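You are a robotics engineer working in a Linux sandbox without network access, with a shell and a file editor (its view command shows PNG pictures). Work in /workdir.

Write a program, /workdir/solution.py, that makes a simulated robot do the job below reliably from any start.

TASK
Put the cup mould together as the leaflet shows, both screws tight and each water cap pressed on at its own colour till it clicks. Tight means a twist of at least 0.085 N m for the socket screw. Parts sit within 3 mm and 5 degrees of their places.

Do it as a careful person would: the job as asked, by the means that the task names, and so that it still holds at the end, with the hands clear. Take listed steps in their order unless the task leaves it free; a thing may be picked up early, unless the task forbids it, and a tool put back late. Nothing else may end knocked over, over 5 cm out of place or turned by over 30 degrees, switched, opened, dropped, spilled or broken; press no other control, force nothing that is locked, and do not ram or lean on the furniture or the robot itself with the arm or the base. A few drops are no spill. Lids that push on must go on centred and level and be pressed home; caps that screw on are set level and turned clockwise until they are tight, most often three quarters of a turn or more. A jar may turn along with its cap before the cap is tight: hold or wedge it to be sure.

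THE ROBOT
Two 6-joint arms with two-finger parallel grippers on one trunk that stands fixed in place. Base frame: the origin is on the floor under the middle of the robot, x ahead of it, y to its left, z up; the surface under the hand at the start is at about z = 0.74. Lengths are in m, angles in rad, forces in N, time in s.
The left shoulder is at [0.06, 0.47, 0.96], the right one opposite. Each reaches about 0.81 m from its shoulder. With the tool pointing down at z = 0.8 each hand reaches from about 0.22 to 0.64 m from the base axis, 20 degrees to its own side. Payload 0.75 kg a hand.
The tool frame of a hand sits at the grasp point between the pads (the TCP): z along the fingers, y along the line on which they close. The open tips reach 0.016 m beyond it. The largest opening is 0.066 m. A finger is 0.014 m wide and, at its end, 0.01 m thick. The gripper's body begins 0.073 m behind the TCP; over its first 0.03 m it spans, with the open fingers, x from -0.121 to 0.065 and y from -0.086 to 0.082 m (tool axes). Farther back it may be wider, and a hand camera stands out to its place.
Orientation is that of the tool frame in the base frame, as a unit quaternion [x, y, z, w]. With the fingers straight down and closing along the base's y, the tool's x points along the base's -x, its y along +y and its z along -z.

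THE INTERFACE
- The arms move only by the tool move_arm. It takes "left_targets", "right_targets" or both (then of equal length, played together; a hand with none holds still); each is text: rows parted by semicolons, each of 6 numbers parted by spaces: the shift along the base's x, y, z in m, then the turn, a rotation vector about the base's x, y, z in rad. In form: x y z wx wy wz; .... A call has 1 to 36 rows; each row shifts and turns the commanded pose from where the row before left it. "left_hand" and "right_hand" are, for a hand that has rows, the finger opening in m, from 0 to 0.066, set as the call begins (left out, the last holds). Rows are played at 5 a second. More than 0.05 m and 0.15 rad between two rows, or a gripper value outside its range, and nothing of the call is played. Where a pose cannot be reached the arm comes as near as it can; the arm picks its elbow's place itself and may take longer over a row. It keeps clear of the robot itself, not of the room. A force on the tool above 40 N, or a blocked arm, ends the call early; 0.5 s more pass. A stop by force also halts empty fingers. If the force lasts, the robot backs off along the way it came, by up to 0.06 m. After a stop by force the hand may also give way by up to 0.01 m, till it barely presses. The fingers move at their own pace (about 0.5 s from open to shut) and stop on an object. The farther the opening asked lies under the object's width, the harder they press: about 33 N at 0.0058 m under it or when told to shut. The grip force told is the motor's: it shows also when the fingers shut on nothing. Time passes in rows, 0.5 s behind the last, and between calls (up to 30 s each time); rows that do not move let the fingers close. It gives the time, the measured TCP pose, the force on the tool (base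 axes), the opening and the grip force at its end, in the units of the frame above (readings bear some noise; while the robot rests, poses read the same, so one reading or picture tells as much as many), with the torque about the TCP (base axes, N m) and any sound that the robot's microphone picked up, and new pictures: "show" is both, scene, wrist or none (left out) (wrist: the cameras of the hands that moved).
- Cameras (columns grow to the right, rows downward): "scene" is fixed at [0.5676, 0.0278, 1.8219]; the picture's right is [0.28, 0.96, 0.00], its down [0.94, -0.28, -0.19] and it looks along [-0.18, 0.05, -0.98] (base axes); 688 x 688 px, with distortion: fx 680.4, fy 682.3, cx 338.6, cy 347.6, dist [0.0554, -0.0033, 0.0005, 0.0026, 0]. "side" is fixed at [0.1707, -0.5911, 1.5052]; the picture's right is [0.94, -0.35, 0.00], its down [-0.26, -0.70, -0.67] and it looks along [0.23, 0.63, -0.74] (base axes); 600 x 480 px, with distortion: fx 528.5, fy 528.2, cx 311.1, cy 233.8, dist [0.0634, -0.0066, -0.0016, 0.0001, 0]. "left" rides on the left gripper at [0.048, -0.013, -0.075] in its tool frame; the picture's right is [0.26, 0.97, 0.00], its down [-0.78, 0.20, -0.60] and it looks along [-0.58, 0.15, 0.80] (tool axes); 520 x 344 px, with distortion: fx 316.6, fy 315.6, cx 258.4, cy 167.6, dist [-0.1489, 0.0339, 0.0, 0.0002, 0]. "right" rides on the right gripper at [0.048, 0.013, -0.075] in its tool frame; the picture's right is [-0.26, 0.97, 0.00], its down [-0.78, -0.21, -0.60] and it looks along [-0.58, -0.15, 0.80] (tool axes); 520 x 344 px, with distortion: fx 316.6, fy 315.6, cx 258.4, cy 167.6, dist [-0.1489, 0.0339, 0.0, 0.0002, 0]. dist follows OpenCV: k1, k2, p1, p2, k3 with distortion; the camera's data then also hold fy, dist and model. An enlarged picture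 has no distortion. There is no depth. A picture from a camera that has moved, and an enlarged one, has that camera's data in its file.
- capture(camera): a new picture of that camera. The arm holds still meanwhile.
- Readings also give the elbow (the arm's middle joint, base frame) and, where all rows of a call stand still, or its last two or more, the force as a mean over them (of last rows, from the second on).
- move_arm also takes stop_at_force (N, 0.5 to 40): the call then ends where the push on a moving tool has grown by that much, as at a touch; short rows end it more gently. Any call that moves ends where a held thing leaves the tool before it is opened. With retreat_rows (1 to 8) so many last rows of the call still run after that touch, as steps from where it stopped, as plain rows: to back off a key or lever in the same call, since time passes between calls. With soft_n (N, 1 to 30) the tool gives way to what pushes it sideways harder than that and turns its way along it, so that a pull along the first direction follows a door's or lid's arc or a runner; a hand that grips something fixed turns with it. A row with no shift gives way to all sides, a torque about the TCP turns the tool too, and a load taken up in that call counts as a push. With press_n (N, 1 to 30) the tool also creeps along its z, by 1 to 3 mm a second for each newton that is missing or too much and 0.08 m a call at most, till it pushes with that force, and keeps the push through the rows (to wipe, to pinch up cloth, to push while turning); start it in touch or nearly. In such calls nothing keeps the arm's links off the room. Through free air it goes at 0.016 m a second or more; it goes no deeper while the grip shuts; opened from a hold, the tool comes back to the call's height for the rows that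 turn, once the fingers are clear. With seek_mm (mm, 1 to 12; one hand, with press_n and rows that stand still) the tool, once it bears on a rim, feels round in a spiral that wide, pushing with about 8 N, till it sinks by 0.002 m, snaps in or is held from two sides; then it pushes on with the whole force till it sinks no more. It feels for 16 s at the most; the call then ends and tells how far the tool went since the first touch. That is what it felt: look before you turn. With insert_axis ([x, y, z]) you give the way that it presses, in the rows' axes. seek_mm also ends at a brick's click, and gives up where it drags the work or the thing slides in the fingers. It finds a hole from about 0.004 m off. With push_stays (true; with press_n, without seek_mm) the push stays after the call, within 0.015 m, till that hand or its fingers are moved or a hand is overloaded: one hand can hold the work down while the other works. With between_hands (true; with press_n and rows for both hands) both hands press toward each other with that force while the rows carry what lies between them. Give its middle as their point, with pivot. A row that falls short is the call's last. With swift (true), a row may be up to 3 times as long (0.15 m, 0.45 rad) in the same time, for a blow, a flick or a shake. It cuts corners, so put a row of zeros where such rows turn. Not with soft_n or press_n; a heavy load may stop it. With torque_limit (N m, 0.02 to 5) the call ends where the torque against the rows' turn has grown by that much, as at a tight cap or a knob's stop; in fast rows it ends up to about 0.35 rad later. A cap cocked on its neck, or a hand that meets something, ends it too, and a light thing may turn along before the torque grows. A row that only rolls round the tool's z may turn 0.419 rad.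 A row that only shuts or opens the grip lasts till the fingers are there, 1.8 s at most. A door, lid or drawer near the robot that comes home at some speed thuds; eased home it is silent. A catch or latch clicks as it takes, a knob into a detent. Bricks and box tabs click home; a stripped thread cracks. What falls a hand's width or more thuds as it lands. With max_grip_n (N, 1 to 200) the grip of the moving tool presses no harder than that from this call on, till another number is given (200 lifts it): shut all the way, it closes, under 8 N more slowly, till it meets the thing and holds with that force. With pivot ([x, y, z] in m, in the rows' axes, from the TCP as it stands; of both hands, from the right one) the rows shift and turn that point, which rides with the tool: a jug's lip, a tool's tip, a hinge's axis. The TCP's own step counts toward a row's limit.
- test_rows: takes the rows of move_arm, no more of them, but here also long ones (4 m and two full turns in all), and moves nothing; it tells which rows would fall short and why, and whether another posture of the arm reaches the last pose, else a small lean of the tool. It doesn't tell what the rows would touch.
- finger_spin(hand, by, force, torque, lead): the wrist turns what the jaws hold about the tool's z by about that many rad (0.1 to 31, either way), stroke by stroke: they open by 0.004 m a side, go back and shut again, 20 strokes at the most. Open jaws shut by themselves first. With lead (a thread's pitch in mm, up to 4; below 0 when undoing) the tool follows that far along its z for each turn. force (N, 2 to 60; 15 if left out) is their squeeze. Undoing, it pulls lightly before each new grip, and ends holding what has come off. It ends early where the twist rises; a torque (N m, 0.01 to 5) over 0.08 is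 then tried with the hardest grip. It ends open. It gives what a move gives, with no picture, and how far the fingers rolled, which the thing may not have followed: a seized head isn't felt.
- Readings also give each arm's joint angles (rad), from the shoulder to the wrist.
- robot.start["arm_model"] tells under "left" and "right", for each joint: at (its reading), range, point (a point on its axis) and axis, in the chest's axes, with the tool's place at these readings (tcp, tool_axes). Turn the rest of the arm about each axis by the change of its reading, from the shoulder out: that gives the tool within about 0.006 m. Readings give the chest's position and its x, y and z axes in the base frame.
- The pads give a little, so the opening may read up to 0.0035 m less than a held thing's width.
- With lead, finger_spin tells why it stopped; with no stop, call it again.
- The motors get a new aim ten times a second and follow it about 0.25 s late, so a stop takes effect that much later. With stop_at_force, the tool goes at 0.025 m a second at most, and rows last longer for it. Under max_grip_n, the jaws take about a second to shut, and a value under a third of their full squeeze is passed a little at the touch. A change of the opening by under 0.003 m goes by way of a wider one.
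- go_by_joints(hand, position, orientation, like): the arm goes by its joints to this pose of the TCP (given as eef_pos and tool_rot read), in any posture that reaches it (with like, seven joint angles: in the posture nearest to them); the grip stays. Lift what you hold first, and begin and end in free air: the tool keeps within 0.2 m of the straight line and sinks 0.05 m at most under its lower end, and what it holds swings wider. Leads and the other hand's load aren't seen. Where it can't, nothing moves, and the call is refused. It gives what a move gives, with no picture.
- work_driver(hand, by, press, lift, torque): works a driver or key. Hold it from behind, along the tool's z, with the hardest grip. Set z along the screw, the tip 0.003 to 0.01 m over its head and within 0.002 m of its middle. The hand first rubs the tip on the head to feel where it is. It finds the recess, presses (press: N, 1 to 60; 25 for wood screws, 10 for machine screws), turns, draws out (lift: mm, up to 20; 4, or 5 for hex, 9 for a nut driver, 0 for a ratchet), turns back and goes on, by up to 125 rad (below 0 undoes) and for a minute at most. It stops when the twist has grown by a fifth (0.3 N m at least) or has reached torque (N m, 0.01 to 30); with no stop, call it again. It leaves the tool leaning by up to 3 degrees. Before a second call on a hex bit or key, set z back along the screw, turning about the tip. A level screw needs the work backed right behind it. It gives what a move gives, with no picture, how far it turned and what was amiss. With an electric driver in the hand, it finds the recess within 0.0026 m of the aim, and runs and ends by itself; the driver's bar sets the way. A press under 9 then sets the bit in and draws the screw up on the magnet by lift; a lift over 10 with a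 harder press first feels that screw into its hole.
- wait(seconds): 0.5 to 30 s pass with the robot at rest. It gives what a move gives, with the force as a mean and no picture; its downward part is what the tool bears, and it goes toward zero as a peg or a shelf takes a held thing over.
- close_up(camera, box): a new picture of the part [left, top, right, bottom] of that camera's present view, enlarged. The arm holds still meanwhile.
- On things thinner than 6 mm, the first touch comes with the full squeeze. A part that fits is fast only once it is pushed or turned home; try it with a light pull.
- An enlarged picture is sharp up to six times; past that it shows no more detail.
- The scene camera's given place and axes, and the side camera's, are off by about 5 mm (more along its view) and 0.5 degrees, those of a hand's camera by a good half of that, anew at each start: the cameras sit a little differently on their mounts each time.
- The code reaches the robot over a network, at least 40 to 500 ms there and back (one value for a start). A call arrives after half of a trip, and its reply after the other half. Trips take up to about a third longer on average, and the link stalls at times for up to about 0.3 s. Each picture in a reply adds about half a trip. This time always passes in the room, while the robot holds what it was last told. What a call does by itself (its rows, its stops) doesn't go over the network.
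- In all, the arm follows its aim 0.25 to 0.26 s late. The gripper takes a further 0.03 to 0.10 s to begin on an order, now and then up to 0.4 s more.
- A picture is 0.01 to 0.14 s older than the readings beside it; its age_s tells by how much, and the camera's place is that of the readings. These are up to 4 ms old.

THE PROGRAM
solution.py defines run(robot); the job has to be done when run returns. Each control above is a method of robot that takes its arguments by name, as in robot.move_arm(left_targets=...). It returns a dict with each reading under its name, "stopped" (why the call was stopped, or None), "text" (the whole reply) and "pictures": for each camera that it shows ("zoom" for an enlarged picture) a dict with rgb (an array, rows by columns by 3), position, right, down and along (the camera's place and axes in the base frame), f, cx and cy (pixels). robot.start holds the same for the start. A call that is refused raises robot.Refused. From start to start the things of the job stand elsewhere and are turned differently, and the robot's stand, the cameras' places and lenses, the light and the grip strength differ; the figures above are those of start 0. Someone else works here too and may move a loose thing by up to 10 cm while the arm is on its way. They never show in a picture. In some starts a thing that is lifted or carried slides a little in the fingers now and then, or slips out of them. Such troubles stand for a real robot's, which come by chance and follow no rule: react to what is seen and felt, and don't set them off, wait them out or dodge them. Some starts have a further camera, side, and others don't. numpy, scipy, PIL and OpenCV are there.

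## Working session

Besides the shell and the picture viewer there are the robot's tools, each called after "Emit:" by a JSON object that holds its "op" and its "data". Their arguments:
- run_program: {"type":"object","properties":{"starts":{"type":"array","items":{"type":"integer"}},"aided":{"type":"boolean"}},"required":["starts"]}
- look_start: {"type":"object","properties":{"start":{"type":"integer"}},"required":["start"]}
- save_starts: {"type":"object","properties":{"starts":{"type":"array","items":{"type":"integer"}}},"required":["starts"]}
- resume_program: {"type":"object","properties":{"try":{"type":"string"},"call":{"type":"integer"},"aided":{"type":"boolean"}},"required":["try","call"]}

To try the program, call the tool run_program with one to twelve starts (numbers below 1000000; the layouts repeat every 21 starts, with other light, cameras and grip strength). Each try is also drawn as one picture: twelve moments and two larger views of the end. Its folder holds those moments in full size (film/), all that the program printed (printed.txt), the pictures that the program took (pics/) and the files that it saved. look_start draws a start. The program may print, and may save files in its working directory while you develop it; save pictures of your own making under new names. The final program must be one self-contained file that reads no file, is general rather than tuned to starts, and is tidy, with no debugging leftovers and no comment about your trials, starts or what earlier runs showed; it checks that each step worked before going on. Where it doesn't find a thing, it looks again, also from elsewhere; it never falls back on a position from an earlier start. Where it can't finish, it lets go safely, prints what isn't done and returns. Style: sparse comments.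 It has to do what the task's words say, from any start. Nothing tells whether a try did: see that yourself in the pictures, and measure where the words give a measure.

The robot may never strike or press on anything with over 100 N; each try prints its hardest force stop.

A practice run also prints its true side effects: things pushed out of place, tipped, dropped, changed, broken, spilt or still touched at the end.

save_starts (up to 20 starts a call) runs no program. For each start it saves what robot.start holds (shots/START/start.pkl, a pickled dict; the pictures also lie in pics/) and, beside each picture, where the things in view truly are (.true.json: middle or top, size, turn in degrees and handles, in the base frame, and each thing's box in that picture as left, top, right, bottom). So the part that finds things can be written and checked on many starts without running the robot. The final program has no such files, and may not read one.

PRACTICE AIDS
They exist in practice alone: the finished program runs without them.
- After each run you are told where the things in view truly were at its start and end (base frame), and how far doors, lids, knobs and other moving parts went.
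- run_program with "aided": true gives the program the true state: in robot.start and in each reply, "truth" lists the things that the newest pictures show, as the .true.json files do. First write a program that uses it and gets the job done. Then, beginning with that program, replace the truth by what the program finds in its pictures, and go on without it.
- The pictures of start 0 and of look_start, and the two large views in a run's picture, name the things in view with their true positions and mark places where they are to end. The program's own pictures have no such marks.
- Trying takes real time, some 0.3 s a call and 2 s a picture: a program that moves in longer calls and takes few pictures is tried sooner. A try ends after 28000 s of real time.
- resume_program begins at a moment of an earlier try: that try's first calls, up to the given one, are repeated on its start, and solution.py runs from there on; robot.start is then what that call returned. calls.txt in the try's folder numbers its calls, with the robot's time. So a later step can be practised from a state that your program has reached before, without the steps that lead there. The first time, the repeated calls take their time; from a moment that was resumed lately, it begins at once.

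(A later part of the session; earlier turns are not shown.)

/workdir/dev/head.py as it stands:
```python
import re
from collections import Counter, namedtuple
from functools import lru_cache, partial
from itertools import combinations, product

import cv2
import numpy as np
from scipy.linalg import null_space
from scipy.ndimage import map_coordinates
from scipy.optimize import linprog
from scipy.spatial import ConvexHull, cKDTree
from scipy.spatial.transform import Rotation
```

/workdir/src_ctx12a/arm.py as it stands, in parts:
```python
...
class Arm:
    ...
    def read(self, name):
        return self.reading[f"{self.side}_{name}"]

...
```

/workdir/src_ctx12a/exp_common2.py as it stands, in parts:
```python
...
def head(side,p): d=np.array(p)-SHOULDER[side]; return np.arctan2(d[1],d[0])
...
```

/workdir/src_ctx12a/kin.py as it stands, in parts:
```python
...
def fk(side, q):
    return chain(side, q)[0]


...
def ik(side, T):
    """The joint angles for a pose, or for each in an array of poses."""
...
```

```bash
cd /workdir && cat src/world.py
```

```text
PLATES = ("stripper", "cavity", "runner")
COUNT = {"stripper": 1, "cavity": 1, "runner": 1, "pillar": 2, "collar": 1, "ring": 2, "insert": 2, "core": 2,
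         "red cap": 1, "blue cap": 1, "bush": 1, "screw": 2}
SYMMETRIC = ("ring", "collar", "pillar")
HALF_TURN = pose(rz(np.pi))
RACK_BEHIND, HOLDER_BESIDE = pose(p=(0, 0.137, 0)), pose(p=(0.24, 0.135, 0))
LIKELY = 0.42
IN_HOLDER = pose(p=KEY_FOOT * MM * UP)


class Thing:
    def __init__(self, kind, T):
        self.kind, self.T, self.solids = kind, T, SHAPES[kind]
        self.loose, self.round = kind in COUNT, isinstance(self.solids[0], Turned)
        self.placed, self.turned, self.twist, self.heading = False, 0.0, 0.0, None

    @property
    def body(self):
        return self.solids, self.T

    @property
    def fallen(self):
        return self.T[2, 2] < 0.9

    @property
    def level(self):
        """The height of the face on which a round part rests."""
        r, z = self.solids[0].profile.T
        return self.T[2, 3] + (z * self.T[2, 2] - r * np.hypot(*self.T[:2, 2])).min()

    @property
    def middle(self):
        return apply(self.T, (self.solids[0].lo + self.solids[0].hi) / 2)


def gap(P, bodies, far=0.05):
    """How far each of the points lies from the nearest body, up to far."""
    out = np.full(P.shape[:-1], far)
    for solids, T in bodies:
        local = apply(inv(T), P)
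        for s in solids:
            near = ((local > s.lo - far) & (local < s.hi + far)).all(-1)
            if near.any():
                out[near] = np.minimum(out[near], s.gap(local[near]))
    return out


def tilts(most, step):
    """Turns that lean an upright axis, by up to so many degrees, in all directions."""
    return [rz(yaw) @ ry(tilt) for tilt in np.radians(np.arange(step, most, step))
            for yaw in np.linspace(0, 2 * np.pi, round(360 / step * np.sin(tilt)), endpoint=False)]


def aslant(kind):
    """All leaning postures of a round part, each with its lowest point a little over the origin."""
    things = [Thing(kind, pose(R)) for R in tilts(85 if kind in SYMMETRIC else 170, 13)]
    return [pose(p=[*-t.middle[:2], 0.014 - t.level]) @ t.T for t in things]


def leans(solids, T, bodies):
    """Whether a body in this pose touches another thing, without reaching far into any."""
    P = apply(T, solids[0].skin)
    gaps = gap(P, bodies)
    return -0.012 < gaps.min() < 0.002 and np.mean(gaps < -0.002) < 0.2 and P[:, 2].min() > TABLE - 0.002


def heights(P, bodies):
    """How high the bodies rise over these points of the table."""
    levels = np.arange(0.002, 0.1, 0.002)
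    return (levels * (gap(P[..., None, :] + np.outer(levels - 0.001, UP), bodies, 0.002) < 0)).max(-1)


def bedded(solid, T, bodies):
    """The pose in which a plate comes to rest, from flat on the table at T, on what lies there."""
    x, y, _ = solid.hi - 0.003
    P = apply(T, grid((X, 1.01 * x, x / 20), (Y, 1.01 * y, y / 6)))
    rises = np.c_[np.ones(len(P)), (P - T[:3, 3])[:, :2]]
    lift, a, b = linprog((1, 0, 0), -rises, -heights(P, bodies), bounds=(None, None)).x
    return motion(np.array([0, 0, lift, np.arctan(b), -np.arctan(a), 0]), T[:3, 3]) @ T


def pose_of(view, bodies):
    """The share of the bodies' edges that shows, and the first body's pose, when they are fitted as one."""
    T = bodies[0][1]
    D, share, _ = align(view, bodies, [], T[:3, 3], [0.01] * 5 + [0.03], (10, 8, 6, 4, 3, 2, 2))
    return share, D @ T


def colour_fits(kind, warm, red):
    if kind == "red cap":
        return red > 0.2 and red > 0.72 * warm
    if kind == "blue cap":
        return warm < -0.12
    if kind == "stripper":
        return warm < -0.04
    if kind in ("core", "collar"):
        return warm > 0.1 and red < 0.72 * warm
    return -0.08 < warm < (0.45 if kind == "ring" else 0.2)


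class World:
    """What stands where. Its frame is the base frame, but for the scene camera's error along the table."""

    def __init__(self, robot):
        self.robot = robot
        self.things = []
        self.corrections = {}
        self.upset, self.not_there, self.lost, self.on_mould = set(), [], [], True
        self.red_side = self.old_edges = None

    def bodies(self, *but):
        return [t.body for t in self.things if t not in but]

    def one(self, kind):
        return next(t for t in self.things if t.kind == kind)

    def top(self):
        """The plate that lies uppermost in the mould, or the base."""
        return max((t for t in self.things if t.kind == "base" or t.placed and t.kind in PLATES), key=lambda t: t.T[2, 3])

    def missing(self):
        return [k for k, n in COUNT.items() if sum(t.kind == k for t in self.things) < n]

    def picture(self, camera, box=None, white=None):
        if box is None:
            view = View(self.robot.capture(camera=camera)["pictures"][camera])
        else:
            view = View(self.robot.close_up(camera=camera, box=[int(b) for b in box])["pictures"]["zoom"])
        view.T = self.corrections.get(camera, np.eye(4)) @ view.T
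        view.white = table_colour(view) if white is None else white
        return view

    def enlarge(self, camera, whole, uv, size):
        size = min(int(size), whole.w)
        extent = np.array([size, size * whole.h // whole.w])
        corner = np.clip(uv - extent / 2, 0, (whole.w, whole.h) - extent).astype(int)
        return self.picture(camera, [*corner, *(corner + extent)], whole.white)

    def mould_view(self, camera, whole, base):
        points = np.vstack([apply(base @ pose(p=(0, y, z)), SHAPES["base"][1].skin) for y, z in ((0, 0.06), (0.09, 0))])
        uv = whole.project(points)
        size = (np.ptp(uv, axis=0) * (1, whole.w / whole.h)).max()
        return self.enlarge(camera, whole, (uv.min(0) + uv.max(0)) / 2, size + 16)

    def tiles(self, camera, whole):
        """Enlarged pictures that cover the table."""
        uv = plan_view(whole, 0.02, 0.02)[0][2:-2, 3:-3].reshape(-1, 2)
        uv = uv[whole.within(uv)]
        size = int(whole.w * 0.00062 / pixel_size(whole, self.one("base").middle))
        extent = np.array([size, size * whole.h // whole.w])
        counts = np.maximum(np.ceil((np.ptp(uv, axis=0) - 30) / (extent - 30)), 1).astype(int)
        us, vs = (np.linspace(a, b, n) for a, b, n in zip(uv.min(0) + extent / 2, uv.max(0) - extent / 2, counts))
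        return [self.enlarge(camera, whole, np.array([u, v]), size) for u in us for v in vs
                if (np.abs(uv - (u, v)) < extent / 2 - 15).all(1).sum() > 6]

    def find_fixtures(self, camera):
        whole = self.picture(camera)
        for guess in flat_search(whole, SHAPES["base"][0], 3):
            view = self.mould_view(camera, whole, guess)
            share, seen = max((pose_of(view, [(SHAPES["base"], guess @ turn)]) for turn in (np.eye(4), HALF_TURN)),
                              key=first)
            if share > 0.55:
                break
        else:
            raise Trouble("the mould's base is not in sight")
        both = pose_of(view, [(SHAPES["base"], seen), (SHAPES["rack"], seen @ RACK_BEHIND)])
        if both[0] > 0.85 * share:
            seen = both[1]
        eye = view.T[:3, 3]
        place = eye + (seen[:3, 3] - eye) * (TABLE - eye[2]) / (seen[2, 3] - eye[2])
        base = pose(rz(np.arctan2(seen[1, 0], seen[0, 0])), place)
        self.corrections[camera] = base @ inv(seen)
        for v in (whole, view):
            v.T = self.corrections[camera] @ v.T
        warm = tint(view, view.project(apply(base, [[(s * (NIPPLE[0] + 10) * MM, NIPPLE[1] * MM, 0.012) for s in (1, -1)]])))[0]
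        self.red_side = 1 if warm[0, 0] > warm[0, 1] else -1
        self.things = [Thing("base", base), Thing("leaflet", find_leaflet(whole, base))]
        tiles = self.tiles(camera, whole)
        self.old_edges = [cv2.dilate(view.edges(), np.ones((3, 3))) > 0.4 for view in tiles]
        self.find_fixture(tiles, "rack", [base @ RACK_BEHIND, *flat_search(whole, SHAPES["rack"][0], 2)])
        self.find_key(whole, tiles)
        return whole, tiles

    def find_fixture(self, views, kind, guesses):
        score, T = max((self.try_fit(views, kind, T @ turn) for T in guesses for turn in (np.eye(4), HALF_TURN)), key=first)
        self.things.append(Thing(kind, T))
        log(kind, round(score, 2), ((inv(self.one("base").T) @ T)[:2, 3] * 1e3).round(1), np.degrees(np.arctan2(T[1, 0], T[0, 0])).round())  #D

    def find_key(self, whole, tiles):
        base, handle = self.one("base").T, find_handle(whole)
        self.things = [t for t in self.things if t.kind not in ("key", "holder")]
        under = pose(base[:3, :3], handle[:3, 3])
        self.find_fixture(tiles, "key", [base @ HOLDER_BESIDE @ IN_HOLDER, handle @ IN_HOLDER])
        self.find_fixture(tiles, "holder", [base @ HOLDER_BESIDE, under, under @ pose(rz(np.pi / 2))])

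    def try_fit(self, views, kind, T, others=()):
        """A score for such a thing near T, and the pose in which it fits best."""
        thing, others = Thing(kind, T), [*self.bodies(), *others]
        view = clearest(views, thing.middle)
        thing.T = slide(view, thing.solids, T, others)
        return self.score(view, thing, others), thing.T

    def score(self, view, thing, others):
        score, sight, colour = match(view, thing.solids, thing.T, others)
        score *= min(1.0, 0.5 + sight)
        if not thing.loose or score < 0.15:
            return score
        if not colour_fits(thing.kind, *colour):
            return 0.0
        errors = sum(np.linalg.norm(t.middle - thing.middle) < 0.008 and t.T[:3, 2] @ thing.T[:3, 2] > 0.8 for t in self.not_there)
        if not self.expected(thing.kind, thing.T):
            score *= 0.7 if thing.round and thing.level > TABLE + 0.008 else min(1.0, 0.25 + 0.85 * novelty(view, thing, others))
        return score - 0.12 * errors

    def expected(self, kind, T):
        """Whether T is a place in the rack, or the one in which such a part was last known."""
        places = [t.T[:3, 3] for t in self.lost if t.kind == kind] + list(self.rack_holes()) * (kind == "pillar")
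        return T[2, 2] > 0.9 and any(np.linalg.norm(p - T[:3, 3]) < 0.003 for p in places)

    def taken(self, kind, T):
        return any(t.kind == kind and np.linalg.norm(t.middle - Thing(kind, T).middle) < 0.008 for t in self.things)

    def has_room(self, kind, T):
        P = np.vstack([Thing(kind, T).middle, apply(T, SHAPES[kind][0].skin)])
        return not self.taken(kind, T) and (self.expected(kind, T) or gap(P, self.bodies()).min() > -0.0025)

    def rack_holes(self):
        rack = self.one("rack")
        return apply(rack.T, [(x, y, 0.004) for x, y, d in rack.solids[0].holes if d > 0.012])

    def accept(self, views, guesses, others=()):
        """Takes in the best of the guesses, (kind, pose) pairs, for the things that are missing."""
        fits = [(*self.try_fit(views, kind, T, others), kind) for kind, T in guesses]
        for score, T, kind in sorted(fits, key=lambda f: -f[0]):
            if score > LIKELY and kind in self.missing() and self.has_room(kind, T):
                thing = Thing(kind, T)
                if self.score(clearest(views, thing.middle), thing, [*self.bodies(), *others]) > LIKELY:
                    self.things.append(thing)
                    log("   found", kind, round(score, 2), T[:3, 3], T[:3, 2].round(2))  #D

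    def strange_spots(self, views, others):
        """Places on the table near which a picture shows edges that no known thing explains."""
        spots = np.array([(x, y, TABLE) for x in np.arange(*AREA[:, 0], 0.04) for y in np.arange(*AREA[:, 1], 0.04)])
        strange, around = {}, grid((X, 0.04, 0.01), (Y, 0.04, 0.01))
        for view in views:
            edges = (view.edges() > 0.56) & (distances(view, [*self.bodies(), *others]) > 6)
            strange[view] = cv2.distanceTransform((~edges).astype(np.uint8), cv2.DIST_L2, 3)
        for spot in spots:
            view = clearest(views, spot + 0.01 * UP)
            uv, reach = view.project(spot + 0.01 * UP), 0.036 / pixel_size(view, spot)
            if reach > 20 and view.within(uv, -reach / 2) and view.sample(uv[None, None], strange[view])[0, 0] < reach:
                if on_table(view, view.project(spot + around)[None]).mean() > 0.2:
                    yield spot

    def postures(self, kind):
        """How such a part may stand or, once it has been upset, lie on a level face."""
        rests = SHAPES[kind][0].rests() if kind in self.upset else []
        lying = [pose(rz(a)) @ T for T in rests if T[2, 2] > -0.9 for a in np.arange(24) * np.pi / 12]
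        return [np.eye(4), *lying, *(T for T in rests if T[2, 2] < -0.9 and kind not in SYMMETRIC)]

    def guesses(self, views, kind, spots, others):
        postures, out = self.postures(kind), []
        found = [cell_search(clearest(views, p + 0.015 * UP), SHAPES[kind], pose(p=p) @ T, 0.02) for p in spots for T in postures]
        for score, T in sorted(found, key=lambda f: -f[0]):
            if score > 0.35 and len(out) < 12 + len(postures) and self.has_room(kind, T):
                if all(np.linalg.norm((T - U)[:3, 3]) > 0.004 + 0.006 * (T[2, 2] < 0.9) or T[:3, 2] @ U[:3, 2] < 0.8 for U in out):
                    out.append(T)
        scores = [self.score(clearest(views, T[:3, 3]), Thing(kind, T), [*self.bodies(), *others]) + 0.1 * (1 - k / len(out))
                  for k, T in enumerate(out)]
        return [(kind, out[k]) for k in np.argsort(scores)[::-1][:6 if len(postures) == 1 else 10]]

    def decks(self):
        """Places on the mould where a part may have been left."""
        top, spots = self.top(), apply(self.one("base").T, grid((X, 0.12, 0.04), (Y, 0.04, 0.04)) + 0.012 * UP)
        return [*spots, *apply(top.T, grid((X, 0.08, 0.04), (Y, 0.01, 0.01)) + top.solids[0].hi[2] * UP)]

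    def find_parts(self, whole, views, others=()):
        """Looks for the parts that are missing, on the table, in the rack and, if need be, on the mould."""
        likely = [(t.kind, t.T) for t in self.lost] + [("pillar", pose(p=p)) for p in self.rack_holes()]
        for group in (PLATES, [k for k in COUNT if k not in (*PLATES, "screw")], ["screw"]):
            known = 0
            while known < len(self.things) and (kinds := [k for k in self.missing() if k in group]):
                known = len(self.things)
                if group is PLATES:
                    guesses = [(k, T) for k in kinds for T in flat_search(whole, SHAPES[k][0], 4)]
                    guesses += [(k, bedded(SHAPES[k][0], T, self.bodies())) for k, T in guesses if k in self.upset]
                else:
                    spots = [*self.strange_spots(views, others), *(self.decks() if self.on_mould else ())]
                    guesses = [g for k in kinds for g in self.guesses(views, k, spots, others)]
                    log("   spots", len(spots))  #D
                self.accept(views, guesses + [g for g in likely if g[0] in kinds], others)

    def best_posture(self, thing, looks):
        """The score and the pose with which a part fits best in all these pictures, each with the fingers in it."""
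        kind, solids, others = thing.kind, thing.solids, self.bodies(thing)
        for view, hand in looks:
            view.discount(view.project(scene_outline(view, [*others, hand], [], 2)[:, :3]), 10)

        def fit(T, half, step, slack, rise):
            shifts = grid((X, half, step), (Y, half, step), (UP, half * rise, step))
            scores = sum(shift_scores(view, outline(view, solids, T, (), 10, -1e4), T, shifts, slack) for view, _ in looks)
            return scores.max(), pose(p=shifts[scores.argmax()]) @ T

        def refine(T, leaning):
            middle = Thing(kind, T).middle
            axes = T[:3, :2].T if leaning else [UP]
            spins = (motion(np.r_[0, 0, 0, spin], middle) for spin in grid(*[(axis, 0.121, 0.06) for axis in axes]))
            T = max((fit(spin @ T, 0.0031, 0.001, 4, leaning) for spin in spins), key=first)[1]
            for view, hand in looks * leaning:
                T = align(view, [(solids, T)], [*others, hand], middle, [0.001] * 3 + [0.03] * 3, (4, 3, 2))[0] @ T
            fits = [(view, Thing(kind, slide(view, solids, T, [*others, hand], 4)), [*others, hand]) for view, hand in looks]
            scores = sorted(self.score(*f) for f in fits)
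            return np.mean(scores + scores[1:] * 2) * (not leaning or leans(solids, T, others)), T

        spot, found = pose(p=[*thing.middle[:2], thing.level]), [(0, thing.T)]
        holes = [p for p in self.rack_holes() if kind == "pillar" and np.hypot(*(p - thing.middle)[:2]) < 0.06]
        wedged = [pose(R, p + 0.022 * UP - 0.006 * R[:, 2]) for p in holes for R in tilts(45, 6)]
        for leaning, half, poses in ((0, 0.03, spot @ self.postures(kind)), (1, 0.0031, wedged), (1, 0.03, spot @ aslant(kind))):
            if max(found, key=first)[0] < 0.42:
                rough = [fit(T, half, 0.003, 10, leaning * min(0.018 / half, 1)) for T in poses]
                found += [refine(T, leaning) for _, T in sorted(rough, key=first)[-12:]]
        log("   postures", [(round(float(s), 2), *T[:3, 2].round(1).tolist()) for s, T in sorted(found, key=first)[::-1][:5]])  #D
        return max(found, key=first)

    def revise(self, whole, views, others=()):
        """Forgets the loose parts that do not show where they should, and looks for those that are missing."""
        for thing in [t for t in self.things if t.loose and not t.placed]:
            view, rest = clearest(views, thing.middle), [*self.bodies(thing), *others]
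            if view.within(view.project(thing.middle), 10) and pixel_size(view, thing.middle) < 0.0013:
                T = slide(view, thing.solids, thing.T, rest)
                score, sight, _ = match(view, thing.solids, T, rest)
                log("   still there", thing.kind, round(score, 2), round(sight, 2), ((T - thing.T)[:2, 3] * 1e3).round(1))  #D
                if sight > 0.75 and score < 0.25:
                    self.things.remove(thing)
                elif sight > 0.75 and score > 0.6 and np.linalg.norm((T - thing.T)[:3, 3]) > 0.003:
                    thing.T = T
        if self.missing():
            log("   looking for", self.missing())  #D
            self.find_parts(whole, views, others)
            log("   missing", self.missing())  #D

    def changes(self, views):
        """The places where the scene camera shows most edges that it did not show at first, off the known parts."""
        amount, spots = 0, []
        for view, old in zip(views, self.old_edges):
            new = (view.edges() > 0.52) & ~old & (distances(view, [t.body for t in self.things if t.loose]) > 5)
            uv, x, y = plan_view(view, 0.015, 0.004)
            amount = np.maximum(amount, view.sample(uv, cv2.GaussianBlur(np.float32(new), (0, 0), 14)) * view.within(uv))
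        while amount.max() > 0.03 and len(spots) < 3:
            j, i = np.unravel_index(amount.argmax(), amount.shape)
            spots.append(np.array([x[i], y[j], TABLE]))
            log("   change", spots[-1], amount.max().round(3))  #D
            cv2.circle(amount, (int(i), int(j)), 15, 0, -1)
        return spots

    def look_again(self, camera):
        """Revises what stands where; gives the places that have changed."""
        whole = self.picture(camera)
        tiles = self.tiles(camera, whole)
        self.revise(whole, tiles)
        return self.changes(tiles)

    def look_with_hand(self, view, own_fingers):
        view.white = table_colour(view, [own_fingers, *self.bodies()])
        self.revise(view, [view], [own_fingers])
```

```bash
cd /workdir && ls runs/024_start30 | head -20; head -c 1500 runs/024_start30/calls.txt; echo; cat dev/x_ik3.py; cat dev/z6.py
```

```text
calls.txt
data.pkl
film
film.png
log.pkl
log.txt
pics
printed.txt
solution.py
1 8.0 s move_arm
2 8.9 s move_arm
3 17.0 s move_arm
4 18.6 s move_arm
5 18.8 s capture
6 20.8 s close_up
7 25.2 s close_up
8 25.6 s close_up
9 26.0 s close_up
10 26.4 s close_up
11 26.8 s close_up
12 27.3 s close_up
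13 27.6 s close_up
14 28.1 s close_up
15 28.5 s close_up
16 28.9 s close_up
17 29.3 s close_up
18 61.4 s move_arm
19 61.6 s capture
20 66.5 s move_arm
21 66.7 s capture
22 70.7 s move_arm
23 70.9 s capture
24 76.5 s move_arm
25 76.7 s capture
26 81.5 s move_arm
27 81.7 s capture
28 95.5 s move_arm
29 96.6 s move_arm
30 103.5 s move_arm
31 103.7 s capture
32 108.1 s move_arm
33 108.3 s capture
34 112.5 s move_arm
35 112.7 s capture
36 118.5 s move_arm
37 118.7 s capture
38 122.7 s move_arm
39 122.9 s capture
40 141.9 s move_arm
41 142.1 s capture
42 144.9 s move_arm
43 145.1 s capture
44 148.1 s move_arm
45 149.9 s move_arm
46 151.7 s move_arm
47 153.4 s move_arm
48 158.2 s move_arm
49 158.4 s capture
50 163.0 s move_arm
51 163.3 s capture
52 165.6 s move_arm
53 165.8 s capture
54 168.1 s move_arm
55 169.8 s move_arm
56 171.2 s move_arm
57 172.4 s move_arm
58 173.6 s move_arm
59 174.8 s move_arm
60 176.1 s move_arm
61 180.1 s move_arm
62 180.4 s capture
63 183.1 s move_arm
64 184.6 s move_arm
65 186.2 s move_arm
66 186.4 s capture
67 188.0 s move_arm
68 189.3 s move_arm
69 191.9 s move_arm
70 192.2 s capture
71 196.5 s move_arm
72 203.1 s move_arm
73 203.4 s capture
74 206.4 s move_arm
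75 206.6 s capture
76 209.6 s move_arm
77 211.6 s move_arm
78 213.6 s move_arm
7


def run(robot):
    LOGFILE.append(open("log.txt", "w"))
    job = Job(robot)
    WORLD.append(job.world)
    left, right = job.arms
    job.world.bodies = lambda *a: [(SHAPES["screw"], pose(p=(2, 2, 0)))]
    job.park(right)
    out, arm = [], left
    def send(name, x):
        x = np.r_[np.round(x[:3], 4), np.round(x[3:], 4 if name == "small" else 3)]
        r = robot.move_arm(left_targets=" ".join(f"{v:.7f}" for v in x))
        arm.reading = r
        arm.aim = motion(x, arm.aim[:3, 3]) @ arm.aim
        out.append((name, x, arm.aim.copy(), arm.q, r["left_eef_pos"], r["left_tool_rot"]))
    def ramp(name, d, n):
        q = ik("left", arm.aim)
        for k in range(n):
            q = q + np.array(d) * 1e-3
            send(name, small_motion(fk("left", q) @ inv(arm.aim), arm.aim[:3, 3]))
    arm.line(fk("left", np.array((-0.5, 0.62, 0.95, -0.1, 0.3, -0.1))), 0.04)
    ramp("roll", (0, 0, 0, 3, 0, 25), 25)
    ramp("roll", (0, 0, 0, -3, 0, -27), 25)
    ramp("swing", (5, 0, 0, 3, 0, -3), 25)
    ramp("swing", (-5.5, 0, 0, -3, 0, 3), 25)
    for s in (1, -1):
        for k in range(50):
            send("small", np.array((0, 0, 0, 0, 0, s * 0.0004)))
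    for s in (1, -1):
        for k in range(30):
            send("one", np.array((0, 0, 0, 0, 0, s * 0.001)))
    pickle.dump(out, open("ik.pkl", "wb"))
import pickle,numpy as np,sys
exec(open('dev/head.py').read()); exec(open('src/kin.py').read())
out=pickle.load(open(sys.argv[1],'rb'))
for name in dict.fromkeys(o[0] for o in out):
    r=[o for o in out if o[0]==name]; print(name)
    A=np.array([ik('left',o[2]) for o in r]); Q=np.array([o[3] for o in r])
    for j in (3,4) if name!='roll' else (3,4,5):
        if j==3: print(' aim3',' '.join(f'{v:.0f}' for v in A[:,j]*1e3))
        if j==3: print(' got3',' '.join(f'{v:.0f}' for v in Q[:,j]*1e3))
        print(f' err{j}',' '.join(f'{v:.0f}' for v in (Q-A)[:,j]*1e3))
```

```bash
cd /workdir && cat > dev/z7.py <<'E'
import pickle,numpy as np,sys
exec(open('dev/head.py').read()); exec(open('src/kin.py').read())
out=pickle.load(open('runs/028_start37/ik.pkl','rb'))
print(out[0])
groups={}
for o in out: groups.setdefault(o[0],[]).append(o)
def coords(T):
    r=Rotation.from_matrix(T[:3,:3]); d={}
    for seq in ('xyz','zyx','ZYZ','XYZ','yxz','zxy'):
        e=r.as_euler(seq)
        for k in range(3): d[seq+str(k)]=e[k]
    for k in range(3): d['rv%d'%k]=r.as_rotvec()[k]
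    q=r.as_quat(canonical=True)
    for k in range(4): d['q%d'%k]=q[k]
    for i in range(3):
        for j in range(3): d['m%d%d'%(i,j)]=T[i,j]
    return d
for g,r in groups.items():
    A=[coords(o[2]) for o in r]; M=[coords(fk('left',o[3])) for o in r]
    res=[]
    for k in A[0]:
        a=np.unwrap([x[k] for x in A]); m=np.unwrap([x[k] for x in M])
        e=m-a; 
        if np.ptp(a)<0.02: continue
        e=e-np.polyval(np.polyfit(np.arange(len(e)),e,1),np.arange(len(e)))
        ps=1/np.linspace(1/0.03,1/0.003,3000)
        pw=np.abs(np.exp(2j*np.pi*a[None]/ps[:,None])@e)/len(e)/e.std()*2**.5
        res.append((round(pw.max(),2),k,round(ps[pw.argmax()]*1e3,2),round(e.std()*1e3,1),round(np.ptp(a),2)))
    print(g,sorted(res)[::-1][:8])
E
OMP_NUM_THREADS=1 python3 dev/z7.py; python3 dev/z6.py runs/028_start37/ik.pkl | cut -c1-330
```

```text
('roll', array([ 0.0001,  0.0001, -0.    ,  0.023 , -0.014 , -0.006 ]), array([[-0.30279717,  0.46219191,  0.83348216,  0.6837661 ],
       [-0.02390621,  0.87057872, -0.49144804,  0.12359592],
       [-0.95275514, -0.16873447, -0.25255952,  1.12983904],
       [ 0.        ,  0.        ,  0.        ,  1.        ]]), array([-0.499,  0.62 ,  0.944, -0.119,  0.291, -0.054]), [0.684, 0.1222, 1.1164], [0.141, 0.787, -0.21, 0.563])
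roll [(np.float64(0.65), 'rv2', np.float64(10.3), np.float64(3.1), np.float64(0.54)), (np.float64(0.64), 'yxz1', np.float64(13.4), np.float64(3.4), np.float64(0.73)), (np.float64(0.64), 'ZYZ2', np.float64(6.22), np.float64(2.9), np.float64(0.75)), (np.float64(0.59), 'xyz2', np.float64(6.97), np.float64(38.3), np.float64(1.91)), (np.float64(0.59), 'q2', np.float64(4.28), np.float64(1.5), np.float64(0.23)), (np.float64(0.56), 'zxy0', np.float64(13.77), np.float64(3.5), np.float64(0.75)), (np.float64(0.53), 'xyz0', np.float64(3.6), np.float64(40.0), np.float64(1.83)), (np.float64(0.53), 'rv0', np.float64(6.58), np.float64(4.0), np.float64(0.62))]
swing [(np.float64(0.52), 'zyx1', np.float64(4.87), np.float64(3.1), np.float64(0.14)), (np.float64(0.52), 'XYZ1', np.float64(4.87), np.float64(3.1), np.float64(0.14)), (np.float64(0.48), 'rv2', np.float64(4.27), np.float64(3.0), np.float64(0.11)), (np.float64(0.47), 'zxy1', np.float64(5.8), np.float64(2.9), np.float64(0.15)), (np.float64(0.47), 'm12', np.float64(5.24), np.float64(2.6), np.float64(0.14)), (np.float64(0.45), 'zyx0', np.float64(4.12), np.float64(6.6), np.float64(0.16)), (np.float64(0.45), 'XYZ2', np.float64(4.12), np.float64(6.6), np.float64(0.16)), (np.float64(0.43), 'rv0', np.float64(5.38), np.float64(2.9), np.float64(0.15))]
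small [(np.float64(0.58), 'ZYZ0', np.float64(19.22), np.float64(4.0), np.float64(0.02)), (np.float64(0.49), 'yxz2', np.float64(8.06), np.float64(3.7), np.float64(0.02))]
one [(np.float64(0.7), 'xyz2', np.float64(14.98), np.float64(8.1), np.float64(0.03)), (np.float64(0.68), 'rv2', np.float64(15.12), np.float64(3.2), np.float64(0.02)), (np.float64(0.61), 'zyx0', np.float64(30.0), np.float64(6.0), np.float64(0.02)), (np.float64(0.61), 'XYZ2', np.float64(30.0), np.float64(6.0), np.float64(0.02)), (np.float64(0.59), 'm12', np.float64(27.75), np.float64(3.1), np.float64(0.03)), (np.float64(0.59), 'm01', np.float64(30.0), np.float64(3.5), np.float64(0.03)), (np.float64(0.58), 'zxy1', np.float64(30.0), np.float64(3.5), np.float64(0.03)), (np.float64(0.58), 'ZYZ0', np.float64(30.0), np.float64(3.7), np.float64(0.03))]
roll
 aim3 -122 -118 -118 -114 -110 -106 -107 -102 -97 -98 -93 -90 -85 -86 -81 -77 -73 -74 -68 -65 -65 -60 -57 -52 -52 -53 -56 -63 -64 -67 -68 -71 -77 -79 -80 -84 -89 -91 -93 -96 -102 -104 -105 -108 -110 -116 -118 -119 -121 -127
 got3 -119 -105 -113 -96 -103 -82 -91 -66 -77 -91 -66 -80 -63 -75 -54 -66 -44 -54 -63 -38 -52 -24 -42 -19 -21 -51 -44 -30 -30 -37 -40 -45 -66 -61 -79 -77 -70 -77 -80 -87 -98 -94 -87 -93 -99 -105 -96 -108 -110 -106
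 err3 3 13 5 18 7 24 16 36 20 7 27 10 22 11 27 11 29 20 5 27 13 36 15 33 31 2 12 33 34 30 28 26 11 18 1 7 19 14 13 9 4 10 18 15 11 11 22 11 11 21
 err4 6 4 6 6 5 7 8 7 7 7 7 10 5 4 4 3 5 5 7 0 4 2 4 4 6 6 7 7 2 3 2 3 3 9 10 9 10 15 11 2 3 11 10 10 7 6 5 3 4 7
 err5 -5 -19 -8 -22 -9 -33 -17 -41 -24 -15 -34 -11 -27 -15 -36 -15 -36 -23 -9 -32 -18 -35 -17 -38 -36 -0 -7 -27 -31 -32 -29 -27 -6 -18 2 -7 -18 -11 -2 1 2 -6 -13 -12 -6 -5 -12 -8 -8 -15
swing
 aim3 -124 -120 -117 -116 -113 -110 -106 -102 -99 -100 -96 -91 -87 -84 -81 -77 -78 -74 -71 -68 -62 -59 -60 -57 -53 -55 -60 -62 -63 -70 -71 -73 -78 -80 -81 -87 -88 -95 -96 -97 -104 -104 -106 -112 -112 -115 -122 -123 -124 -129
 got3 -105 -126 -119 -115 -110 -124 -99 -98 -96 -96 -96 -89 -87 -84 -68 -80 -84 -79 -79 -61 -59 -65 -56 -56 -56 -35 -49 -65 -47 -58 -58 -65 -63 -59 -59 -59 -70 -75 -73 -77 -89 -72 -75 -91 -93 -91 -103 -108 -108 -105
 err3 19 -6 -2 1 3 -14 7 4 3 4 0 2 0 0 13 -3 -6 -5 -8 7 3 -6 4 1 -3 20 11 -3 16 12 13 8 15 21 22 28 18 20 23 20 15 32 31 21 19 24 19 15 16 24
 err4 12 12 12 5 11 12 11 9 15 5 8 2 2 4 17 17 11 8 10 10 10 13 11 8 10 10 8 10 6 10 8 11 11 10 15 15 6 10 10 13 4 10 14 12 12 5 7 7 7 16
small
 aim3 -127 -126 -124 -122 -120 -118 -116 -114 -112 -111 -109 -107 -105 -103 -101 -99 -98 -96 -94 -92 -90 -88 -86 -84 -82 -81 -79 -77 -75 -73 -71 -69 -67 -66 -64 -62 -60 -58 -56 -54 -52 -50 -49 -47 -45 -43 -41 -39 -37 -35 -37 -39 -41 -43 -45 -47 -49 -50 -52 -54 -56 -58 -60 -62 -64 -66 -67 -69 -71 -73 -75 -77 -79 -81 -82 -84 -86 -
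 got3 -105 -105 -105 -105 -105 -105 -105 -105 -105 -105 -105 -105 -105 -105 -105 -105 -105 -105 -105 -105 -105 -105 -105 -105 -105 -105 -75 -84 -84 -84 -84 -84 -84 -84 -84 -84 -84 -84 -84 -35 -33 -33 -33 -33 -33 -33 -33 -33 -33 -33 -33 -33 -33 -33 -33 -33 -33 -33 -33 -33 -33 -33 -33 -33 -30 -63 -63 -68 -68 -68 -68 -68 -68 -68 -6
 err3 22 21 19 17 15 13 11 9 7 6 4 2 -0 -2 -4 -6 -7 -9 -11 -13 -15 -17 -19 -21 -23 -24 4 -7 -9 -11 -13 -15 -17 -18 -20 -22 -24 -26 -28 19 19 17 16 14 12 10 8 6 4 2 4 6 8 10 12 14 16 17 19 21 23 25 27 29 34 3 4 1 3 5 7 9 11 13 14 16 18 20 22 24 26 -7 -5 -4 -2 0 2 4 4 6 7 9 11 13 15 17 19 21 22 24
 err4 16 16 16 16 16 16 16 16 16 18 18 18 19 19 19 19 19 19 19 19 19 19 19 19 19 19 8 10 10 10 11 11 11 11 11 11 11 11 11 11 11 11 11 11 11 11 11 11 11 11 11 11 11 11 11 11 11 11 11 11 11 11 11 11 11 11 11 11 11 10 10 10 10 10 10 10 10 10 10 10 10 10 10 10 10 10 12 11 11 11 11 11 11 11 11 11 11 11 11 11
one
 aim3 -125 -120 -115 -111 -106 -101 -97 -92 -87 -82 -78 -73 -68 -64 -59 -54 -49 -45 -40 -35 -31 -26 -21 -16 -12 -7 -2 3 7 12 7 3 -2 -7 -12 -16 -21 -26 -31 -35 -40 -45 -49 -54 -59 -64 -68 -73 -78 -82 -87 -92 -97 -101 -106 -111 -115 -120 -125 -129
 got3 -105 -105 -105 -105 -105 -105 -105 -105 -105 -72 -72 -75 -75 -75 -75 -26 -24 -24 -24 -24 -24 -24 -24 -24 -24 16 16 16 16 16 16 16 16 16 -3 -3 -3 -3 -3 -3 -3 -3 -37 -38 -38 -38 -38 -38 -38 -38 -86 -86 -86 -86 -86 -86 -86 -86 -86 -86
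 err3 20 15 10 6 1 -4 -8 -13 -18 10 6 -2 -7 -11 -16 28 25 21 16 11 7 2 -3 -8 -12 23 18 13 9 4 9 13 18 23 9 13 18 23 28 32 37 42 12 16 21 26 30 35 40 44 1 6 11 15 20 25 29 34 39 43
 err4 11 11 11 11 11 12 12 12 12 17 13 13 14 14 14 14 14 14 14 14 14 14 14 14 14 14 14 14 14 14 14 14 14 14 14 14 14 14 14 14 14 14 7 7 7 7 7 6 6 6 13 13 13 15 14 14 14 14 14 14
```

```bash
cd /workdir && cat dev/p1.py; cat dev/mock.py; cat dev/p9.py; ls dev; nproc; free -g
```

```text
exec(open('dev/geo.py').read())
import time
class R: pass
LEAF=pickle.load(open('my/leaf.pkl','rb'))
def mkworld(i):
    w=World(None); B=true_base(i); w.things=[Thing('base',B),Thing('rack',B@RACK_BEHIND),Thing('key',B@HOLDER_BESIDE@IN_HOLDER),Thing('holder',B@HOLDER_BESIDE),Thing('leaflet',LEAF[i][0] if i not in (4,11,13) else B@pose(p=(0,.27,0)))]
    w.things+=[Thing(k,T) for k,T in truth(i)]
    if i not in (4,11,13) and w.has_room('red cap',LEAF[i][1]): w.things.append(Thing('red cap',LEAF[i][1]))
    return w
def mkarms(i):
    r=R(); r.start=pickle.load(open(f'shots/{i}/start.pkl','rb')); return [Arm(r,s) for s in('left','right')]
if __name__=='__main__' and sys.argv[0].endswith('p1.py'):
  for i in map(int,sys.argv[1:]):
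    arms=mkarms(i); w=mkworld(i); w.red_side=1; B=w.one('base').T; t0=time.time(); out=[]; P=Planner(w,arms)
    for stage,step in enumerate(STEPS):
        n=0
        while P.goals(step.kind) and P.waiting(step.kind) and n<6:
            n+=1
            try: m=P.next_move(stage)
            except Trouble as e:
                t=P.waiting(step.kind)[0]; out.append(f'FAIL {e} {(inv(B)@t.T)[:2,3]*1e3}'); t.T=P.goals(step.kind)[0]; t.placed=True; continue
            p=m.plan
            if p.cost>14 or not m.final: out.append(f'{m.thing.kind}:{p.arm.side[0]}{np.degrees(p.hold.lean):.0f}/{p.take.cost:.0f}/{p.put.cost:.0f}'+(f'{p.take.way}' if p.take.way[1] else '')+(f'b{p.take.back}' if p.take.back>.06 else '')+('' if m.final else f'@{stage}{((inv(B)@m.thing.T)[:2,3]*1e3).round()}->{((inv(B)@m.goal)[:2,3]*1e3).round()}')+('WEB' if p.hold.cost>29 else ''))
            m.thing.T=m.goal; m.thing.placed=m.final
    print(i,B[:2,3].round(2),' '.join(out),round(time.time()-t0),flush=True)
# dry run of the job's logic: ideal arms, no real vision
import sys
exec(open('dev/p1.py').read().split("if __name__")[0]); exec(''.join(open(f'src/{n}.py').read() for n in('scout','fitter','job')))
GIVE=GIVE*0; BAND=BAND*1e-3
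def align(view,bodies,fixed,pivot,spread,*a,**k): return np.eye(4),0.9,np.eye(6)*1e-8
def match(*a): return 0.8,1.0,(0,0)
def pinpoint(view,bodies,others,pivot,doubt): return np.eye(4),0.9,doubt
HEAD=[0.3]
def socket_heading(*a):
    if 'read_socket' in [f.name for f in traceback.extract_stack()]: HEAD[0]-=0.3
    return HEAD[0]%(np.pi/3),0.5
def slide(view,solids,T,*a): return T
def track(looks,solids,T): return T,0.6
def table_colour(*a): return np.ones(3)
World.best_posture=lambda s,t,looks:(0.6,t.T)
World.picture=lambda *a,**k:None
World.tiles=lambda *a:None
World.find_key=lambda *a:None
World.look_again=lambda s,*a:s.find_parts() or []
World.look_with_hand=lambda s,*a:s.missing() and s.find_parts()
Arm.locate=lambda *a,**k:0.9
Arm.calibrate_mount=lambda *a:None
Arm.learn_friction=lambda *a:None
orub=Arm.rub
def rub(s,point,push,radius,shift=np.zeros(3)):
    orub(s,point,push,radius,shift)
    if s.load and radius>=0.001 and push<9: s.line(raised(s.tool(),-0.006))
Arm.rub=rub
otake=Job.take
def take(s,thing,plan): s.robot.robot.w=plan.hold.width; otake(s,thing,plan)
Job.take=take
class Ears(Arm):
    pass
orub2=Arm.rub
def rub2(s,point,push,*a):
    orub2(s,point,push,*a); s.clicks+=push==10
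Arm.rub=rub2
def dump(): pass
class Mock:
    Refused=RuntimeError
    def __init__(s,i,fails=()):
        s.start=pickle.load(open(f'shots/{i}/start.pkl','rb')); s.r=dict(s.start); s.r['text']=''; s.n=0; s.fails=fails; s.w=0.01
        s.aim={a:fk(a,np.delete(s.r[a+'_joint angles'],2)*JOINT_SIGN[a]) for a in('left','right')}
    def move_arm(s,**k):
        s.r=dict(s.r); s.n+=1; s.r['stopped']=None; s.r['pictures']={}
        for a in s.aim:
            if a+'_targets' in k:
                rows=k[a+'_targets'].split(';'); assert len(rows)<=36
                for row in rows:
                    x=np.array(row.split(),float); assert np.linalg.norm(x[:3])<=.05 and np.linalg.norm(x[3:])<=.15
                    s.aim[a]=motion(x,s.aim[a][:3,3])@s.aim[a]
                s.r['t']+=len(rows)*.2+.5
                s.r[a+'_joint angles']=np.insert(ik(a,s.aim[a])*JOINT_SIGN[a],2,0)
                if a+'_hand' in k:
                    o=k[a+'_hand']; s.r[a+'_gripper_width']=o if o else (0.009 if 'run_in' in [f.name for f in traceback.extract_stack()] else s.w-.001)
                st=[f.name for f in traceback.extract_stack()]; s.tq=getattr(s,'tq',0)+0.03 if 'tighten' in st and not {'peck','travel','take'}&set(st) else 0; s.r[a+'_wrist_torque']=[0,0,s.tq]
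                if s.n in s.fails: s.r['stopped']='mock'; s.r[a+'_gripper_width']=0 if s.n%2 else s.r[a+'_gripper_width']
        return s.r
    def capture(s,camera): return {'pictures':{camera:s.start['pictures'][camera]}}
    def close_up(s,camera,box): return {'pictures':{'zoom':s.start['pictures'][camera]}}
i=int(sys.argv[1]); LOGFILE.append(open('my/mock.txt','w'))
robot=Counted(Mock(i,[int(a) for a in sys.argv[2:]])); job=Job(robot); WORLD.append(job.world); W0=mkworld(i)
def ff(s,camera): s.things=[Thing(t.kind,t.T) for t in W0.things]; s.red_side=1; return None,None
World.find_fixtures=ff
count=[0]
def fp(s,*a,**k):
    count[0]+=1
    if count[0]%6==0:
        for kind in s.missing():
            s.things.append(Thing(kind,next(t.T for t in W0.things if t.kind==kind and all(np.abs(u.T-t.T).max()>1e-3 for u in s.things if u.kind==kind))))
World.find_parts=fp
job.work(); print('\n'.join(NOTES)); print(CALLS)
exec(open('dev/sn.py').read()); exec(open('dev/p1.py').read().split("if __name__")[0].split('\n',1)[1])
def log(*a): pass
cases=[('022_start0',28,'screw'),('022_start0',71,'insert'),('022_start0',81,'bush'),('022_start0',116,'screw'),('022_start14',30,'bush'),('022_start14',77,'insert'),('022_start14',106,'pillar'),('022_start3',103,'bush'),('022_start10',83,'bush'),('022_start3',55,'wedge'),('022_start11',100,'plate')]
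for run,p,kind in cases[3:]:
    S=snaps(run); w=snapworld(S[min([q for q in S if q>p] or [max(S)])]); w.red_side=1; arms=mkarms(int(run.split('start')[1])); t0=time.time()
    if kind=='wedge':
        w.things=[t for t in w.things if not(t.kind=='pillar' and t.fallen)]; T=pose(rz(1.75)@ry(0.42)); T[:3,3]=np.array([0.5985,0.0869,0.7913])-0.035*T[:3,2]; t=Thing('pillar',T); w.things.append(t); kind='pillar'
    elif kind=='plate':
        t=Thing('stripper',bedded(SHAPES['stripper'][0],upright(0.1,(0.48,0.357,0.74)),w.bodies())); w.things.append(t); kind='stripper'
    else: t=[t for t in w.things if t.kind==kind and t.fallen][-1]
    P=Planner(w,arms); out=[]
    for u in w.things:
        if u is not t and u.kind==kind: u.loose=False
    for u in w.things: P.times[u]=99
    for n in range(4):
        try: m=P.next_move(STAGE[kind])
        except Trouble as e: out.append(str(e)); break
        pl=m.plan; out.append(f'{pl.arm.side[0]} lean {np.degrees(pl.hold.lean):.0f} w {pl.hold.width*1e3:.0f} {pl.take.cost:.0f}/{pl.put.cost:.0f} -> {m.goal[:2,3].round(2)} up {m.goal[2,2]:.1f}'); t.T=m.goal
        if m.final: break
    print(run,p,kind,out,round(time.time()-t0),flush=True)
L
T
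a1.py
a2.py
a3.py
a4.py
a5.py
a6.py
b1.py
b2.py
b3.py
b4.py
build.py
dl.py
e1.py
ed.py
f1.py
g1.py
g2.py
g3.py
g4.py
g5.py
g6.py
g7.py
geo.py
h1.py
h10.py
h11.py
h2.py
h3.py
h4.py
h5.py
h6.py
h7.py
h8.py
h9.py
head.py
k1.py
k2.py
k3.py
k4.py
k5.py
k6.py
k7.py
k8.py
kin0.py
l1.py
l2.py
l3.py
l4.py
log.py
m1.py
m2.py
m3.py
m4.py
m5.py
m6.py
m7.py
main.py
meas.py
memwatch.sh
mock.py
mock2.py
p1.py
p2.py
p3.py
p4.py
p5.py
p6.py
p7.py
p8.py
p9.py
plot.py
s1.py
s10.py
s11.py
s12.py
s13.py
s2.py
s3.py
s4.py
s5.py
s6.py
s7.py
s8.py
s9.py
sheet.py
sn.py
top.py
v20.py
x1.py
x2.py
x3.py
x4.py
x_body.py
x_drop.py
x_full.py
x_ik.py
x_ik2.py
x_ik3.py
x_key1.py
x_nip.py
x_slip.py
x_tight.py
y1.py
y2.py
z1.py
z2.py
z3.py
z4.py
z5.py
z6.py
z7.py
2
               total        used        free      shared  buff/cache   available
Mem:               3           0           3           0           0           3
Swap:              0           0           0
```

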